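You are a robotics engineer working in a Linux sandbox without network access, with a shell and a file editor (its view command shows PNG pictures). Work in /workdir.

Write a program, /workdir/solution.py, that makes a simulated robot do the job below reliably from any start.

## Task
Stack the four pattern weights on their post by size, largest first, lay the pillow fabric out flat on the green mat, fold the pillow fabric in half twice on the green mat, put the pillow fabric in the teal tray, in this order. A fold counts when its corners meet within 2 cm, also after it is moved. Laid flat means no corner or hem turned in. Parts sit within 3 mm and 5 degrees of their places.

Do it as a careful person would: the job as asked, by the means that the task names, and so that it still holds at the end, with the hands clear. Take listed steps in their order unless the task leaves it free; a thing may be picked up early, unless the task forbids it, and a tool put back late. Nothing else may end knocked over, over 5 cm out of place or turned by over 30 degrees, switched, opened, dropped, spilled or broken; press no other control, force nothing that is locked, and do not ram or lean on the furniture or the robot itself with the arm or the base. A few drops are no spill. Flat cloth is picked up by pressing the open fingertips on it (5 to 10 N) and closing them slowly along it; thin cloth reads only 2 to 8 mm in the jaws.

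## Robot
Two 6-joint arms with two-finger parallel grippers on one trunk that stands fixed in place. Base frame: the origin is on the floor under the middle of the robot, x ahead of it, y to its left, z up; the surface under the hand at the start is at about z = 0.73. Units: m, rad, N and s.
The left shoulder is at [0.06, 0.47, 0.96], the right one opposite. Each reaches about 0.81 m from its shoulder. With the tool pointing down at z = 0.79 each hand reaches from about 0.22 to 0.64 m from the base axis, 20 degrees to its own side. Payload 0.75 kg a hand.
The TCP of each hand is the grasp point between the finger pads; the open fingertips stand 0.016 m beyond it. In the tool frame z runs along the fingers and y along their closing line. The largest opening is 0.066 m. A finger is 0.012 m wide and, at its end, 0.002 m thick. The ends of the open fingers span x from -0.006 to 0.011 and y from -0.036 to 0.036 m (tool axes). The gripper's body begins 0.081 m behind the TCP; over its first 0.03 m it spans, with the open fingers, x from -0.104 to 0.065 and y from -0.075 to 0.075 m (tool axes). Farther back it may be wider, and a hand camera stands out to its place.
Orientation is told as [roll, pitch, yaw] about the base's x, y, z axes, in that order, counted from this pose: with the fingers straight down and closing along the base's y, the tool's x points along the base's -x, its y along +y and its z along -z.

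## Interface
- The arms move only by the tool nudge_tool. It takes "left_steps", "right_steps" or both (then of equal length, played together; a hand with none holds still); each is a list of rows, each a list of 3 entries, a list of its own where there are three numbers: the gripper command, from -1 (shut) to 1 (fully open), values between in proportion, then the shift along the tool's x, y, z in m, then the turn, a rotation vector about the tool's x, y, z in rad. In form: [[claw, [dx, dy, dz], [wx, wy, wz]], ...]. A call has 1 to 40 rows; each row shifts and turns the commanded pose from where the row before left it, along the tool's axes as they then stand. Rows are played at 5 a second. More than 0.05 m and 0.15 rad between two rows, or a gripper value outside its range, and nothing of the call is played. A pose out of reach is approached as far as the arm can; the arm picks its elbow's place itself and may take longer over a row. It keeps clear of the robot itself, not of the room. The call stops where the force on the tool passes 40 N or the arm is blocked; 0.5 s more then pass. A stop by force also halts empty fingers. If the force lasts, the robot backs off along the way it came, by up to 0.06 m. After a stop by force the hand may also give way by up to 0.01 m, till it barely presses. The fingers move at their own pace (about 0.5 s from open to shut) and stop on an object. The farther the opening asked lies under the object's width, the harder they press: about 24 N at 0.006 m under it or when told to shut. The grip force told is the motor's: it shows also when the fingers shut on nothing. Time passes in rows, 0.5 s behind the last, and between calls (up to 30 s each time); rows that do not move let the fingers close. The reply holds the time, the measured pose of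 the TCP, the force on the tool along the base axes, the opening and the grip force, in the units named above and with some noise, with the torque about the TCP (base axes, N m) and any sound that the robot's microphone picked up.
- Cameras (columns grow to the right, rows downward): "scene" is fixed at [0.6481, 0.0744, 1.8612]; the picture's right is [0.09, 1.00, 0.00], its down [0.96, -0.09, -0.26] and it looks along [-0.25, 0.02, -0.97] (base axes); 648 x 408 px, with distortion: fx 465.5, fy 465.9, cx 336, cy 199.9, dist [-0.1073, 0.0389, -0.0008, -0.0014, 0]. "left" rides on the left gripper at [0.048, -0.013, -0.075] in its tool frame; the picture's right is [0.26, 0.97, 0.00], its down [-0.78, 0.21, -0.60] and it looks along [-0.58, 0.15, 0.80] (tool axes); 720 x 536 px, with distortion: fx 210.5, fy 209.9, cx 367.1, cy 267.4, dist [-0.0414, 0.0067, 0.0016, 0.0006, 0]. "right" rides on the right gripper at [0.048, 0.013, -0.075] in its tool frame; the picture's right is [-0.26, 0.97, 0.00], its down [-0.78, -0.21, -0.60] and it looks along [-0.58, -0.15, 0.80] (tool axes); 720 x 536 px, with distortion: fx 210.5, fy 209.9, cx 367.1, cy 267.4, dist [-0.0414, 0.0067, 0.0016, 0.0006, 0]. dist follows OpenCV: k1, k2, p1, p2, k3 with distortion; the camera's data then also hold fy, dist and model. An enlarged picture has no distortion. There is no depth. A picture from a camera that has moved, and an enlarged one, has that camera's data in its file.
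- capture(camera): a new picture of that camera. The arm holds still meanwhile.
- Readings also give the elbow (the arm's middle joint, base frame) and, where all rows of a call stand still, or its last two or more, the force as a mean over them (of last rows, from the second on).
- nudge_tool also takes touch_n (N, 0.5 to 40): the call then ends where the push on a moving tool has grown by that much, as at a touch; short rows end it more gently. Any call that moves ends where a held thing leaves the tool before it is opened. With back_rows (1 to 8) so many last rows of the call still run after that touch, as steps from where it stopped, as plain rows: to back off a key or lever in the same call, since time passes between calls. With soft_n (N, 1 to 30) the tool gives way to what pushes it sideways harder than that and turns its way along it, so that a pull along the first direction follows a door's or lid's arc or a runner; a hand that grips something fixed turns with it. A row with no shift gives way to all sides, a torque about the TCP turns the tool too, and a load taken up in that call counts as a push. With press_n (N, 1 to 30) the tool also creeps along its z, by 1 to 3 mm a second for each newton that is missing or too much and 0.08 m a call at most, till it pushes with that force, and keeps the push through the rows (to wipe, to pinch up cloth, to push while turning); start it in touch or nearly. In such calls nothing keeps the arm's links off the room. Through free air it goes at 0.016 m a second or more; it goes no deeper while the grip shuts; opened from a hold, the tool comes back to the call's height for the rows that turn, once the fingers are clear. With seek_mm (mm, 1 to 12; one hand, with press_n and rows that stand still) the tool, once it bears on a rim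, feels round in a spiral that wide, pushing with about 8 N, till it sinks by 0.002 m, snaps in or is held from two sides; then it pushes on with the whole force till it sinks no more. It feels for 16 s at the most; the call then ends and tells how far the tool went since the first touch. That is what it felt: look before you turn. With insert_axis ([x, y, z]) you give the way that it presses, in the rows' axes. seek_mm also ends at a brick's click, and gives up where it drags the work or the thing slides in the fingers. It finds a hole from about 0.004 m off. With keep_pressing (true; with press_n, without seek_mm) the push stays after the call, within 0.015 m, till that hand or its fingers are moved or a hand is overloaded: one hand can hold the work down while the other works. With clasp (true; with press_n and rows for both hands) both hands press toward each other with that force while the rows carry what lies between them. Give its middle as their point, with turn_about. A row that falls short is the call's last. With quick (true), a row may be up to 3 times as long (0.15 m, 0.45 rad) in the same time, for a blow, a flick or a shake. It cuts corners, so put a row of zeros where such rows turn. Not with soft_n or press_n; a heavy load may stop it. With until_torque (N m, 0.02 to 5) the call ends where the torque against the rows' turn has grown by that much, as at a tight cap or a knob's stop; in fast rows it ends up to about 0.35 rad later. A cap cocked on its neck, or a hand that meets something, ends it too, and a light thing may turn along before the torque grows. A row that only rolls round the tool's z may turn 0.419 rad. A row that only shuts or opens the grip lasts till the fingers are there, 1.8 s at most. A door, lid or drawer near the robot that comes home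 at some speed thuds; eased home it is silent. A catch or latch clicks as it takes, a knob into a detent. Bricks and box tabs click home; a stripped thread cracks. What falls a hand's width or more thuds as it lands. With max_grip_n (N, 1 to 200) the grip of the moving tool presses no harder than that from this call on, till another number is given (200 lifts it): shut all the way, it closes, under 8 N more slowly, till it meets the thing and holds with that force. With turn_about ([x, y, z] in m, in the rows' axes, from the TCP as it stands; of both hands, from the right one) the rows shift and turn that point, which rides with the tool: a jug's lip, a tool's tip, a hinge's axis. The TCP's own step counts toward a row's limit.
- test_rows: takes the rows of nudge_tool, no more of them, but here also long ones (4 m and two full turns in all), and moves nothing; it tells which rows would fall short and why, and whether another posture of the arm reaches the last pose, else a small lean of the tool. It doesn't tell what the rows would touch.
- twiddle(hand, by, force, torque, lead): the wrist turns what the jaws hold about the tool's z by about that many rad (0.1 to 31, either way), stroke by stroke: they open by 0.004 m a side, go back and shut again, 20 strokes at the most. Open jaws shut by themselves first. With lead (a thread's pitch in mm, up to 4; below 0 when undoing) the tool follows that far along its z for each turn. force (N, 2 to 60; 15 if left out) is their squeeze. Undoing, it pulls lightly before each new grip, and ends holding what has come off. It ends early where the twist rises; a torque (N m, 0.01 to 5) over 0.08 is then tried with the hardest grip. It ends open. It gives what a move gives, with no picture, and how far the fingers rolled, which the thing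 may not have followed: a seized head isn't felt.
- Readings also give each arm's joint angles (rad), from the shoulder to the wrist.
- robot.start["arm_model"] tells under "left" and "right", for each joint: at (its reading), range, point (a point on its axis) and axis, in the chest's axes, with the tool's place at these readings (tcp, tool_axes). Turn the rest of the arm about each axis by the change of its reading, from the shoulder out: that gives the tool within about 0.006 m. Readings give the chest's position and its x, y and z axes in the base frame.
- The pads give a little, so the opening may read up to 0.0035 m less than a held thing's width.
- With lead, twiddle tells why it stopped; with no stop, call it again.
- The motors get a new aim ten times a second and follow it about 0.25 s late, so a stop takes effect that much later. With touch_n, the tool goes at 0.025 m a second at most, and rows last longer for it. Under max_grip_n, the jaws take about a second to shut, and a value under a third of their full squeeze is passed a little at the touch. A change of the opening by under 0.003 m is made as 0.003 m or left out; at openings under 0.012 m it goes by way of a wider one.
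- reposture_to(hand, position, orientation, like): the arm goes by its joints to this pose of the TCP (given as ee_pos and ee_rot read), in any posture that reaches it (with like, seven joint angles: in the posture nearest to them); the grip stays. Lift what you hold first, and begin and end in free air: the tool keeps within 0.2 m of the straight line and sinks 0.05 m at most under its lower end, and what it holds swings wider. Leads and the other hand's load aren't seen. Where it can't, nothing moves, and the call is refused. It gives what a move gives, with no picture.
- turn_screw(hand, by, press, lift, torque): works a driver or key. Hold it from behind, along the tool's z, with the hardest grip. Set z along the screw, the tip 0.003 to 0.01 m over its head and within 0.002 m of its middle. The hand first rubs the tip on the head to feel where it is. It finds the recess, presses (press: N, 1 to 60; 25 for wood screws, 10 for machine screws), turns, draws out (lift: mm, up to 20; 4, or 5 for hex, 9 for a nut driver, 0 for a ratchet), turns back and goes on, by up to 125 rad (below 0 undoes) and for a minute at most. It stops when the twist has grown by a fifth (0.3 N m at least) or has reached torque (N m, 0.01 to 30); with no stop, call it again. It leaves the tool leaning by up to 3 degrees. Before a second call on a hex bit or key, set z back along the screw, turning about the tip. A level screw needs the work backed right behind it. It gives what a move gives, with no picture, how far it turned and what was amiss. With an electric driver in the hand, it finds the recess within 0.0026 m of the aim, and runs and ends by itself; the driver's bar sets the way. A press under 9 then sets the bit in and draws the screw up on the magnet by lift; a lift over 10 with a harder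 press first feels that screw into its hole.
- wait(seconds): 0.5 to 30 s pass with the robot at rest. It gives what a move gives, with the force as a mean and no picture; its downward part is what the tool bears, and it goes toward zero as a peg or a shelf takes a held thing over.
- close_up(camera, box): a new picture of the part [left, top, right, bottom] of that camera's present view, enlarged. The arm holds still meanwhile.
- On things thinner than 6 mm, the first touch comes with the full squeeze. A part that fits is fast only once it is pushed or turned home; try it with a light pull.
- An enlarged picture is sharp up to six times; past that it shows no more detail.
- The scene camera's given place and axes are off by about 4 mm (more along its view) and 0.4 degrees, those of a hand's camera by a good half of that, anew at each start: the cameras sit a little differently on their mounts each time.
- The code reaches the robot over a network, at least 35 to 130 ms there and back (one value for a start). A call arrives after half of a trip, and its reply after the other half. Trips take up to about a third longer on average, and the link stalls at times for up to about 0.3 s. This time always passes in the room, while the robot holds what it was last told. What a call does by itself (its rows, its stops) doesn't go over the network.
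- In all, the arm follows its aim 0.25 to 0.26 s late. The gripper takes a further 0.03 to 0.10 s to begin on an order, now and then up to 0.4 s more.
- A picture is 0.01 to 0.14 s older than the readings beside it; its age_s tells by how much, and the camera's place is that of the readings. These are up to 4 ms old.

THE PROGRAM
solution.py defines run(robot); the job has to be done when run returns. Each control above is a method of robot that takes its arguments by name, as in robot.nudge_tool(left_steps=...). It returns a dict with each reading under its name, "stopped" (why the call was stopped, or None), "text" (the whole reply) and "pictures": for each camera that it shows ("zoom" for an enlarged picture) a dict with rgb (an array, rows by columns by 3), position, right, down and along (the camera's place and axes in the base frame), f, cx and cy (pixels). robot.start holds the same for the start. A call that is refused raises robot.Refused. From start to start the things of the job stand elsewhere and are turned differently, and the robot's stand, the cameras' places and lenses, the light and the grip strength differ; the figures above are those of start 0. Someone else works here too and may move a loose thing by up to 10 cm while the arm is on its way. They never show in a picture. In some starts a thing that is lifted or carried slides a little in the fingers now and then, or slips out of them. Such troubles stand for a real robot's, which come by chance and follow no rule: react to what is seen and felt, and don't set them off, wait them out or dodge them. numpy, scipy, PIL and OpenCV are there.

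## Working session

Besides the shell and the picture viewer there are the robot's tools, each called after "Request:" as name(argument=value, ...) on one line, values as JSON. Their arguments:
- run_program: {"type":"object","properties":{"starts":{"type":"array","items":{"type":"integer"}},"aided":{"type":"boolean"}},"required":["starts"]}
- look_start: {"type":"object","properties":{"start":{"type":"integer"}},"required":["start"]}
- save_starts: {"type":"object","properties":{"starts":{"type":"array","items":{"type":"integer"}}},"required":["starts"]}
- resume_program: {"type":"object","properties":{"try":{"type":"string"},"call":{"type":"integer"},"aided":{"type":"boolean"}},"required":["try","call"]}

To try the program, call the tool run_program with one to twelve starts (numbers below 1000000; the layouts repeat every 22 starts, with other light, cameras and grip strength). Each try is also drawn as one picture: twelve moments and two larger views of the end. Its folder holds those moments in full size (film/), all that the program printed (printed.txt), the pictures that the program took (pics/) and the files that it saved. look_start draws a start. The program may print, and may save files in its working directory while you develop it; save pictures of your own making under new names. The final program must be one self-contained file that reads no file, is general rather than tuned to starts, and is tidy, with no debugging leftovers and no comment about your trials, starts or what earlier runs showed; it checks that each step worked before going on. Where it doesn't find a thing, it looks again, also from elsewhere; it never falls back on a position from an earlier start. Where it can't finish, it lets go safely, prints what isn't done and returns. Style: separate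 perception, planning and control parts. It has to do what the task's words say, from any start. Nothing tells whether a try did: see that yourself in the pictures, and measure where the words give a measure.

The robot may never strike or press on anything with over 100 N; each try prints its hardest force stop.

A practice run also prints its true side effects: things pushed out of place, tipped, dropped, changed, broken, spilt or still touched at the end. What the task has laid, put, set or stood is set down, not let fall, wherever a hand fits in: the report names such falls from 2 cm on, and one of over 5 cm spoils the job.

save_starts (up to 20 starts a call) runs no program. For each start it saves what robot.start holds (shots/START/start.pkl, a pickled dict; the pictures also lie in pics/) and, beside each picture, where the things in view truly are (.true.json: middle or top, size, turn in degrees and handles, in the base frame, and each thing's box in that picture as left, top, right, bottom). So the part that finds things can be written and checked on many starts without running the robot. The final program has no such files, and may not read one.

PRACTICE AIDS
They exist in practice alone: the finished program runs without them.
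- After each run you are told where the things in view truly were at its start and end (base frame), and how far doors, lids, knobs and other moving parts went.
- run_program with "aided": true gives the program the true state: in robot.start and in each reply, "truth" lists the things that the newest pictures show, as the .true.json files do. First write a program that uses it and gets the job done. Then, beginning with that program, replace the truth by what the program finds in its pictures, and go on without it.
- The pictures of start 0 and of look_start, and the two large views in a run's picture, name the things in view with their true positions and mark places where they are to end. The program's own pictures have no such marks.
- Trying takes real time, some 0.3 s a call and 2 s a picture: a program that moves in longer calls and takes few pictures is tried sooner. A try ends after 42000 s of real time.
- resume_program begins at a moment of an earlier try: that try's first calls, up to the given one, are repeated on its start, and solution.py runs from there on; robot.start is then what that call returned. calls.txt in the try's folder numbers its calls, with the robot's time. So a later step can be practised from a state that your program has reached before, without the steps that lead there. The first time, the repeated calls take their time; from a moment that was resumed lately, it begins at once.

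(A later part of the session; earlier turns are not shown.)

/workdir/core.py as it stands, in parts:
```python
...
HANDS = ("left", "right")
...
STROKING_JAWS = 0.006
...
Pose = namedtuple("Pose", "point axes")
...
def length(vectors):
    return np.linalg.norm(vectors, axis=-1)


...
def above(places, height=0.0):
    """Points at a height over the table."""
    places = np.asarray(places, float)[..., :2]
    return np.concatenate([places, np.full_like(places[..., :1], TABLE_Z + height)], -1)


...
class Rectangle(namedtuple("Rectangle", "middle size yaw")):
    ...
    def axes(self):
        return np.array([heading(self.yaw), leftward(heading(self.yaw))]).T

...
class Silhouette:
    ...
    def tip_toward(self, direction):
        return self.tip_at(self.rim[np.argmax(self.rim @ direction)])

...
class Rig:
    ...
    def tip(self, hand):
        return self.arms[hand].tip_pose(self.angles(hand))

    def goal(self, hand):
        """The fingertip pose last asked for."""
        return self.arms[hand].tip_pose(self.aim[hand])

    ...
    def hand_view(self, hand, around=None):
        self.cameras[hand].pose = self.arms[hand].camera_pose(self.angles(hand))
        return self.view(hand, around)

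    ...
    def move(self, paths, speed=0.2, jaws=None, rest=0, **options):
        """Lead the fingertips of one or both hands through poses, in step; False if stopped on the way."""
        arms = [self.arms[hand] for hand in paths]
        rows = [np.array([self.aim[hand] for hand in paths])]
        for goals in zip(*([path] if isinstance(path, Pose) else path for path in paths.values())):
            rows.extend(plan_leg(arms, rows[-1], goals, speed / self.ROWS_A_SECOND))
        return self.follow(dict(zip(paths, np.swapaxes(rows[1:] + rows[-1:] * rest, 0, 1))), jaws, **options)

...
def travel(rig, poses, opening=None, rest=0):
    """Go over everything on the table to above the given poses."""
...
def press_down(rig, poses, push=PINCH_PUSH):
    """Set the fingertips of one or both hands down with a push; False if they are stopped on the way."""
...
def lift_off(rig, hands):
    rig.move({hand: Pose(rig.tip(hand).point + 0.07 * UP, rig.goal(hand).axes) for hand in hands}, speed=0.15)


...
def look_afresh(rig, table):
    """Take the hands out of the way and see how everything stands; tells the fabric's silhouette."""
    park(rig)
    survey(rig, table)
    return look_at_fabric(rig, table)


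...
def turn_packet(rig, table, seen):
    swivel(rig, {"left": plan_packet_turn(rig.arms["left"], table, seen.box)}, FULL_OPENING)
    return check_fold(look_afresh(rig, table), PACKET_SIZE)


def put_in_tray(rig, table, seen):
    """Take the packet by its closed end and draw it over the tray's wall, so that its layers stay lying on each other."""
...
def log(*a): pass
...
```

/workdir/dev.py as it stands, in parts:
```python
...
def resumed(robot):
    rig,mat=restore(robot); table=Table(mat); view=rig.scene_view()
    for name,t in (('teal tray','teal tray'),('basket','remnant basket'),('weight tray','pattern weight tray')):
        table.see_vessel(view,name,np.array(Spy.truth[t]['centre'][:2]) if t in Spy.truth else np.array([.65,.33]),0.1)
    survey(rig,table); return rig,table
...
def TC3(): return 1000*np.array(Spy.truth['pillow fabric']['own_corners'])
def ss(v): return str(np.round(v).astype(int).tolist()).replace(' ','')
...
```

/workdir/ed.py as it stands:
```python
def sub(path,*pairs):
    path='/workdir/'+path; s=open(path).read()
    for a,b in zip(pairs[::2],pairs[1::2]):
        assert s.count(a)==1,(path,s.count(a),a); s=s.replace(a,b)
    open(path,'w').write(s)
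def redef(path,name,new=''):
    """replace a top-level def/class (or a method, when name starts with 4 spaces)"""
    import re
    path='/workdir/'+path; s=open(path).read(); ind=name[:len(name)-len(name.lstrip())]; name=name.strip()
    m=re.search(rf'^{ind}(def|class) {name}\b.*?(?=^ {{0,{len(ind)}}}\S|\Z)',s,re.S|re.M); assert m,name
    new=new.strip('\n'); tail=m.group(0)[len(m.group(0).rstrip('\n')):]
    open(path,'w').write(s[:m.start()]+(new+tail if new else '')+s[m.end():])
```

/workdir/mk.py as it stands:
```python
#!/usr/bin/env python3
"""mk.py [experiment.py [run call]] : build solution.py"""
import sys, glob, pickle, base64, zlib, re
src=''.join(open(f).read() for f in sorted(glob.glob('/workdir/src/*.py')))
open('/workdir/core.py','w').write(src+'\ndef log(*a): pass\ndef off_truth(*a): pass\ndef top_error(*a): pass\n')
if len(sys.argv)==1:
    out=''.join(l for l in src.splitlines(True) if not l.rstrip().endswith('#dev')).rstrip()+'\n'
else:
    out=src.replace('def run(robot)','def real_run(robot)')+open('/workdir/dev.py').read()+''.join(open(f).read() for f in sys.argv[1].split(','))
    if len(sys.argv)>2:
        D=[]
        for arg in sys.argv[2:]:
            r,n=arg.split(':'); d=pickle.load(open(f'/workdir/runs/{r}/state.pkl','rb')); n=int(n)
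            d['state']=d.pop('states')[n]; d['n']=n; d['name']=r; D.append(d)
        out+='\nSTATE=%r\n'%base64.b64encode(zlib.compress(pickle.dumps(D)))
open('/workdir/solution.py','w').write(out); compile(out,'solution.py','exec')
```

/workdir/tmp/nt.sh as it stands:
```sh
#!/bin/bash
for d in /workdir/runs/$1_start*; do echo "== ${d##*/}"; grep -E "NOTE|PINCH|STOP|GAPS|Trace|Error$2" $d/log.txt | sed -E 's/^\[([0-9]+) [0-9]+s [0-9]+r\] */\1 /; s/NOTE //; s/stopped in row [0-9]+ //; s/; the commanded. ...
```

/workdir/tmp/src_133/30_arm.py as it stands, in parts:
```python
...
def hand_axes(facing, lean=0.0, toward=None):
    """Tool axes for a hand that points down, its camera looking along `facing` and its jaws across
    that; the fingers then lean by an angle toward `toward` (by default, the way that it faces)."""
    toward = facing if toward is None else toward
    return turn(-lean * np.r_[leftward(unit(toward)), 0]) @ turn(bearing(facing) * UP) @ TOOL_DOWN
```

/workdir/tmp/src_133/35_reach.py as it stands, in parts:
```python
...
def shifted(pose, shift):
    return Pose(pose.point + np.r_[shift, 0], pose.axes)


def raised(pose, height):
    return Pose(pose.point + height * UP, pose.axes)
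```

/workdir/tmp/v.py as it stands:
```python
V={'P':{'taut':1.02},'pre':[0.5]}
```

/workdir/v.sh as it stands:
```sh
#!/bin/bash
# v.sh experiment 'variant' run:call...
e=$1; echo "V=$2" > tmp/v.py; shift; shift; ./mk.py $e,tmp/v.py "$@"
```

View /workdir/tmp/a.png

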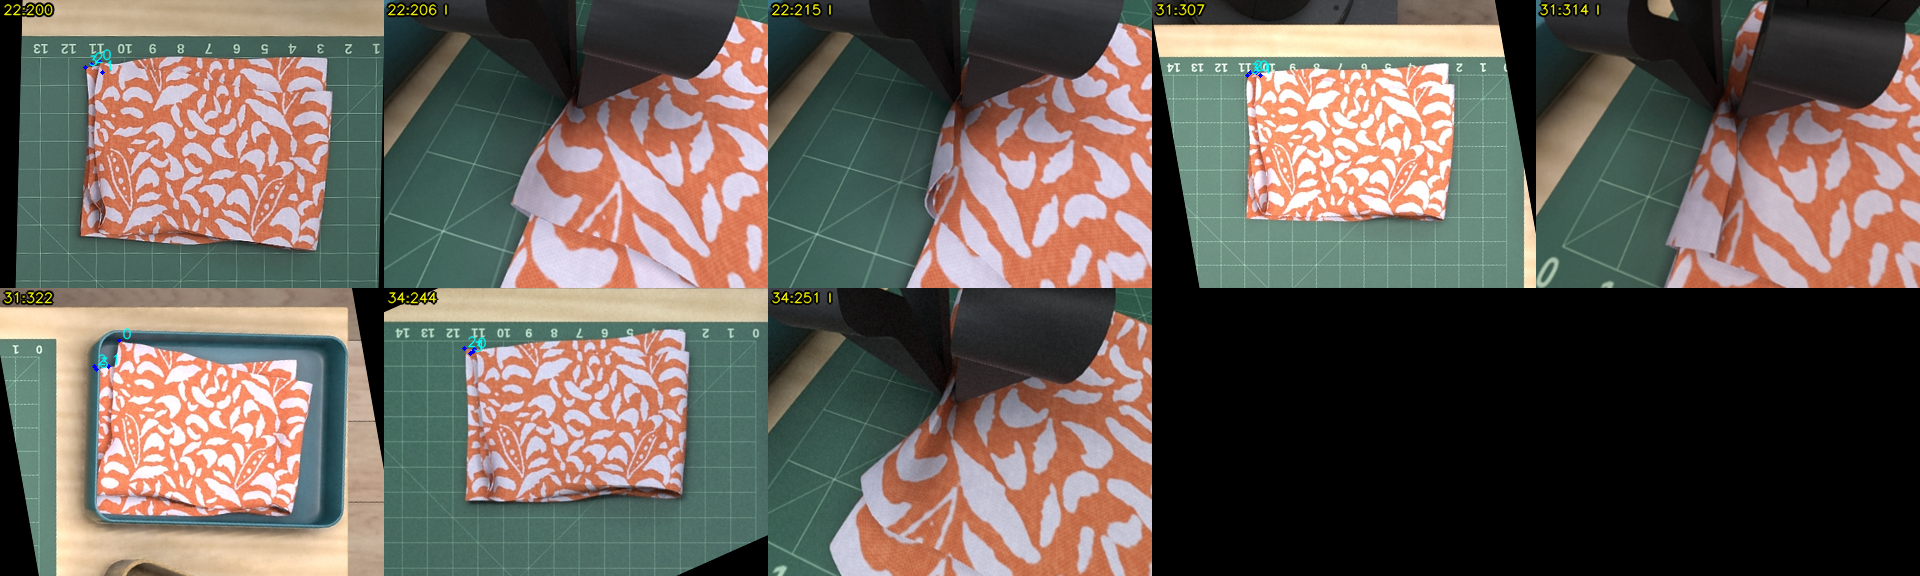

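```bash
cd /workdir && cat src/35_reach.py | sed -n 19,70p; sed -n '/^def hand_axes/,$p' src/30_arm.py; cat > e73.py <<'E'
def main(robot):
    rig,table=resumed(robot); log('NOTE',str(V).replace("'",'').replace(' ','')); seen=look_afresh(rig,table)
    if V.get('turn',1): seen=turn_packet(rig,table,seen)
    ahead,way=seen.box.axes.T; out=-ahead; C=TC3(); order=np.argsort(-C[:,2])
    def rel(tag):
        C=TC3(); Q=np.c_[(C[:,:2]-C[V['ref'],:2])@np.array([-way,out]).T,C[:,2]-730]; log('NOTE',tag,int(length(C[:,None]-C[None]).max()),ss(Q),ss(C[V['ref'],:2]))
    rel('0'); O=seen.tip_toward(out-way).place; ear=seen.tip_toward(out+0.6*way).place
    pin=ear-0.008*out-0.014*way; pl=Pose(above(pin,0.002),hand_axes(way*-1,0.2,-way)); ax=hand_axes(ahead,V.get('lean',0.0),way)
    at=lambda u,v,z: Pose(above(O+u*way-v*out,z),ax)
    travel(rig,{'left':pl,'right':at(0.06,0.012,0.004)},STROKING_JAWS); press_down(rig,{'left':pl},11.0); rig.hand_view('left'); rel('pin')
    for u0,u1,v,push in V['strokes']:
        press_down(rig,{'right':at(u0,v,0.004)},push); rig.hand_view('right'); rel('down')
        for k in range(3):
            rig.move({'right':shifted(rig.goal('right'),(u1-u0)/3*way)},speed=0.04); rig.hand_view('right'); rel(round(1000*(rig.tip('right').point[:2]-O)@way))
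        rig.move({'right':raised(rig.goal('right'),0.04)},speed=0.1); rig.hand_view('right'); rel('up')
    lift_off(rig,HANDS); seen=look_afresh(rig,table); rel('end')
    if V.get('tray'): put_in_tray(rig,table,seen)
E
./v.sh e73.py "dict(ref=2,strokes=[(0.075,0.045,0.014,3.0),(0.05,0.01,0.012,3.0)],tray=1)" 133_start22:175
```

```text
def hand_pose(arm, point, facing=None, obstacles=(), opening=0.0, twist=0.0, level=False, inside=None, lean=(0, 0)):
    """The pose that gets the fingertips to a point clear of obstacles, as upright and as nearly
    facing a given way as can be; also what that costs, which is over 10 if it cannot be done.

    twist: how far the hand may be turned from that way.  level: both fingertips at one height.
    lean: the way that the fingers had best point, as long as their angle from upright."""
    outward = arm.outward(point)
    wanted = bearing(outward if facing is None else facing)
    leans = np.arange(-0.6, 1.5, 0.06)
    turns, ahead, aside = (part.ravel() for part in np.meshgrid(
        np.linspace(-twist, twist, 1 + 2 * int(twist / 0.1)), leans, [0.0] if level else np.linspace(-0.48, 0.48, 9)))
    toward = heading(wanted + turns) if level else outward[None]
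    toward = toward * np.where(toward @ outward < 0, -1, 1)[:, None]
    tilts = ahead[:, None] * toward[:, ::-1] * [1, -1] + aside[:, None] * toward
    axes = (Rotation.from_rotvec(np.c_[tilts, np.zeros(len(tilts))])
            * Rotation.from_rotvec((wanted + turns)[:, None] * UP)).as_matrix() @ TOOL_DOWN
    shape = hand_shape(opening)
    body = point + shape @ axes.transpose(0, 2, 1)
    over_table = (body[..., 2] - TABLE_Z)[:, shape[:, 2] < -0.05].min(1)
    gap = np.minimum(clearance(obstacles, body, inside).min(1), over_table)
    short = arm.overreach(point, axes)
    cost = (turns ** 2 + length(tilts + leftward(lean)) ** 2 + 6000 * np.maximum(0.018 - gap, 0) ** 2
            + 10 * (gap < 0) + (short > 0) * (20 + 1000 * short))
    best = np.argmin(cost)
    return Pose(np.asarray(point, float), axes[best]), cost[best]


def reaching(arm, point, facing=None):
    """An easy pose in free air."""
    return hand_pose(arm, point, facing)[0]


def side_pose(arm, point, back=0.0, aside=0.0, lean=1.4):
    """A nearly level hand in line with its arm, some way back from a point and swung aside about the shoulder."""
    outward = heading(bearing(arm.outward(point)) + aside)
    place = arm.shoulder[:2] + (length(point[:2] - arm.shoulder[:2]) - back) * outward
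    return Pose(np.r_[place, point[2]], hand_axes(outward, lean))


def facing_of(pose):
    """The way that a hand would face if it were stood upright."""
    return unit(leftward(-pose.axes[:2, 1]) - pose.axes[:2, 0])


def shifted(pose, shift):
    return Pose(pose.point + np.r_[shift, 0], pose.axes)


def raised(pose, height):
    return Pose(pose.point + height * UP, pose.axes)


def hand_axes(facing, lean=0.0, toward=None):
    """Tool axes for a hand that points down, its camera looking along `facing` and its jaws across
    that; the fingers then lean by an angle toward `toward` (by default, the way that it faces)."""
    toward = facing if toward is None else toward
    return turn(-lean * np.r_[leftward(unit(toward)), 0]) @ turn(bearing(facing) * UP) @ TOOL_DOWN
```

Request:
resume_program(try="133_start22", call=175, aided=true)

```text
start 22: the program ran to its end; ended at 355 s after 97 calls; force stops 1, the hardest at 40 N; side effects: none; picture: runs/140_start22/film.png
truly, at the start (base frame, m): weight post middle [0.554, -0.252, 0.772], turned 93.0 degrees; large pattern weight middle [0.424, -0.294, 0.744], turned -69.0 degrees; medium pattern weight middle [0.313, -0.263, 0.744], turned -69.0 degrees; small pattern weight middle [0.332, -0.328, 0.744], turned -79.0 degrees; tiny pattern weight middle [0.396, -0.222, 0.744], turned -69.0 degrees; pillow fabric middle [0.685, 0.479, 0.753], its own corners [[0.739, 0.59, 0.745], [0.573, 0.54, 0.739], [0.615, 0.371, 0.739], [0.809, 0.431, 0.747]], 27% lying open; green mat top [0.475, 0.075, 0.73], turned 90.0 degrees; fabric tray top [0.39, 0.48, 0.734], turned -93.0 degrees; pattern weight tray middle [0.369, -0.283, 0.736], turned -69.0 degrees; teal tray middle [0.39, 0.48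, 0.75], turned -93.0 degrees
truly, at the end (base frame, m): weight post middle [0.554, -0.252, 0.772], turned 93.0 degrees; large pattern weight middle [0.424, -0.294, 0.744], turned -69.0 degrees; medium pattern weight middle [0.313, -0.263, 0.744], turned -69.0 degrees; small pattern weight middle [0.332, -0.328, 0.744], turned -79.0 degrees; tiny pattern weight middle [0.396, -0.222, 0.744], turned -69.0 degrees; pillow fabric middle [0.355, 0.065, 0.734], its own corners [[0.229, 0.031, 0.743], [0.296, -0.042, 0.731], [0.29, -0.053, 0.731], [0.292, -0.052, 0.736]], 31% lying open; green mat top [0.475, 0.075, 0.73], turned 90.0 degrees; fabric tray top [0.39, 0.48, 0.734], turned -93.0 degrees; teal tray middle [0.39, 0.48, 0.75], turned -93.0 degrees; pattern weight tray middle [0.369, -0.283, 0.736], turned -69.0 degrees
^^^^^
  File "solution.py", line 2301, in main
    if V.get('tray'): put_in_tray(rig,table,seen)
                      ~~~~~~~~~~~^^^^^^^^^^^^^^^^
  File "solution.py", line 2086, in put_in_tray
    take_pleats(rig, grips, PACKET_PLEAT, -0.004 * seen.box.axes[:, 1], PACKET_PLEAT.width / 2 * seen.box.axes[:, 1])
    ~~~~~~~~~~~^^^^^^^^^^^^^^^^^^^^^^^^^^^^^^^^^^^^^^^^^^^^^^^^^^^^^^^^^^^^^^^^^^^^^^^^^^^^^^^^^^^^^^^^^^^^^^^^^^^^^^
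  File "solution.py", line 2010, in take_pleats
    raise Mishap("the jaws get no clean hold of all layers")
<run_path>.Mishap: the jaws get no clean hold of all layers
```

```bash
cd /workdir; bash tmp/nt.sh $(tmp/L); R=0.15 python3 tmp/hv.py $(tmp/L) 6 22:180-260
```

```text
== 140_start22
177 {ref:2,strokes:[(0.075,0.045,0.014,3.0),(0.05,0.01,0.012,3.0)],tray:1}|192 FOLD[26,[-2,11,21],[4,5,1],[-2,-5,1],[0,-10,5]]|192 size [20,6] 1.085|192 0 26 [[-16,1,21],[-10,-7,1],[0,0,1],[5,-3,5]] [287,30]|195 STOP (left hand): the force on the tool passed its limit at 40 N (the readings are from after the stop) (hand on the other arm)|196 pin 26 [[-16,1,21],[-10,-7,1],[0,0,1],[5,-3,5]] [287,30]|203 down 26 [[-16,0,22],[-10,-7,1],[0,0,2],[5,-3,6]] [287,30]|205 57 27 [[-16,0,23],[-10,-6,1],[0,0,1],[6,-2,6]] [288,19]|207 48 27 [[-16,1,23],[-11,-4,1],[0,0,1],[6,-2,6]] [290,10]|209 38 27 [[-16,2,23],[-11,-4,1],[0,0,1],[5,-3,6]] [292,-1]|211 up 24 [[-13,3,21],[-11,-4,1],[0,0,2],[6,-3,6]] [292,0]|214 down 23 [[-13,2,21],[-11,-4,1],[0,0,1],[5,-3,6]] [292,1]|216 39 23 [[-13,3,21],[-11,-4,1],[0,0,1],[5,-3,6]] [292,-11]|218 25 23 [[-13,3,21],[-11,-4,1],[0,0,1],[5,-3,6]] [292,-24]|220 13 23 [[-13,2,21],[-11,-4,1],[0,0,1],[5,-4,6]] [291,-36]|222 up 24 [[-13,3,21],[-12,-4,1],[0,0,1],[5,-4,6]] [293,-42]|228 end 24 [[-13,3,21],[-12,-4,1],[0,0,1],[5,-4,6]] [293,-42]|234 Pl0.0023|243 Pl0.0023|251 Pl0.001|260 Pl0.0086|268 Pl0.0021|272 Traceback (most recent call last):|
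```

View /workdir/tmp/a.png

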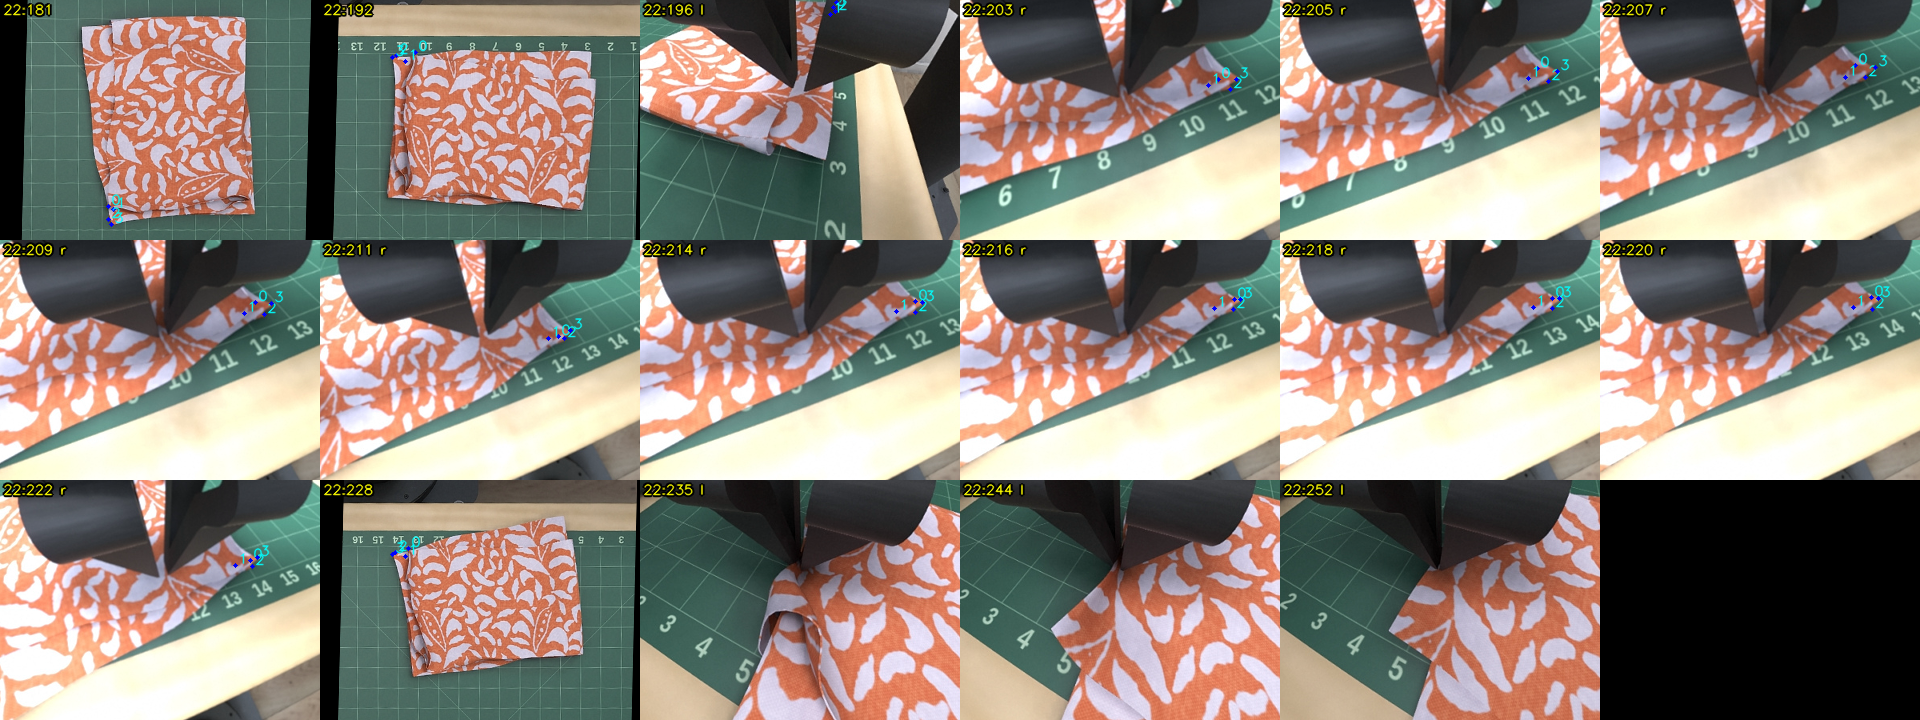

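```bash
cd /workdir && python3 - <<'E'
from ed import *
sub('e73.py',"hand_axes(way*-1,0.2,-way)","hand_axes(ahead,0.35,-way)","V.get('lean',0.0)","V.get('lean',0.3)")
E
./v.sh e73.py "dict(ref=2,strokes=[(0.075,0.045,0.014,3.0),(0.05,0.01,0.012,3.0)],tray=0)" 133_start22:175
```

```text
(no output)
```

Request:
resume_program(try="133_start22", call=175, aided=true)

```text
start 22: the program ran to its end; ended at 295 s after 48 calls; force stops 0; side effects: none; picture: runs/141_start22/film.png
truly, at the start (base frame, m): weight post middle [0.554, -0.252, 0.772], turned 93.0 degrees; large pattern weight middle [0.424, -0.294, 0.744], turned -69.0 degrees; medium pattern weight middle [0.313, -0.263, 0.744], turned -69.0 degrees; small pattern weight middle [0.332, -0.328, 0.744], turned -79.0 degrees; tiny pattern weight middle [0.396, -0.222, 0.744], turned -69.0 degrees; pillow fabric middle [0.685, 0.479, 0.753], its own corners [[0.739, 0.59, 0.745], [0.573, 0.54, 0.739], [0.615, 0.371, 0.739], [0.809, 0.431, 0.747]], 27% lying open; green mat top [0.475, 0.075, 0.73], turned 90.0 degrees; fabric tray top [0.39, 0.48, 0.734], turned -93.0 degrees; pattern weight tray middle [0.369, -0.283, 0.736], turned -69.0 degrees; teal tray middle [0.39, 0.48, 0.75], turned -93.0 degrees
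truly, at the end (base frame, m): weight post middle [0.554, -0.252, 0.772], turned 93.0 degrees; large pattern weight middle [0.424, -0.294, 0.744], turned -69.0 degrees; medium pattern weight middle [0.313, -0.263, 0.744], turned -69.0 degrees; small pattern weight middle [0.332, -0.328, 0.744], turned -79.0 degrees; tiny pattern weight middle [0.396, -0.222, 0.744], turned -69.0 degrees; pillow fabric middle [0.37, 0.116, 0.735], its own corners [[0.289, 0.016, 0.75], [0.295, 0.031, 0.731], [0.288, 0.022, 0.731], [0.286, 0.019, 0.736]], 27% lying open; green mat top [0.475, 0.075, 0.73], turned 90.0 degrees; fabric tray top [0.39, 0.48, 0.734], turned -93.0 degrees; pattern weight tray middle [0.369, -0.283, 0.736], turned -69.0 degrees; teal tray middle [0.39, 0.48, 0.75], turned -93.0 degrees
```

```bash
cd /workdir; bash tmp/nt.sh $(tmp/L); R=0.15 python3 tmp/hv.py $(tmp/L) 6 22:190-260
```

```text
== 141_start22
177 {ref:2,strokes:[(0.075,0.045,0.014,3.0),(0.05,0.01,0.012,3.0)],tray:0}|192 FOLD[27,[-3,12,21],[4,4,1],[-2,-6,1],[0,-10,5]]|192 size [20,6] 1.084|192 0 27 [[-17,2,21],[-10,-5,1],[0,0,1],[5,-2,5]] [290,27]|196 pin 27 [[-17,2,21],[-10,-5,1],[0,0,1],[5,-2,5]] [290,27]|199 down 27 [[-17,1,21],[-10,-6,1],[0,0,1],[5,-1,5]] [291,33]|201 71 27 [[-17,1,21],[-10,-6,1],[0,0,1],[5,-2,5]] [293,24]|203 62 25 [[-15,1,20],[-10,-6,1],[0,0,1],[5,-2,5]] [289,21]|205 52 23 [[-2,-3,23],[-9,-7,1],[0,0,1],[6,1,6]] [287,21]|207 up 21 [[1,-2,19],[-9,-7,1],[0,0,1],[4,1,6]] [286,21]|210 down 22 [[0,-3,21],[-10,-6,1],[0,0,1],[4,1,7]] [289,23]|212 42 24 [[1,-5,23],[-9,-7,1],[0,0,2],[4,1,7]] [289,19]|214 28 33 [[15,-8,22],[-10,-6,0],[0,0,1],[4,1,6]] [289,18]|216 17 35 [[19,-8,21],[-10,-6,0],[0,0,1],[4,1,4]] [289,18]|218 up 24 [[5,-1,20],[-10,-5,1],[0,0,1],[2,2,6]] [289,21]|223 end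 24 [[6,-1,20],[-9,-7,1],[0,0,1],[3,2,6]] [288,22]|
```

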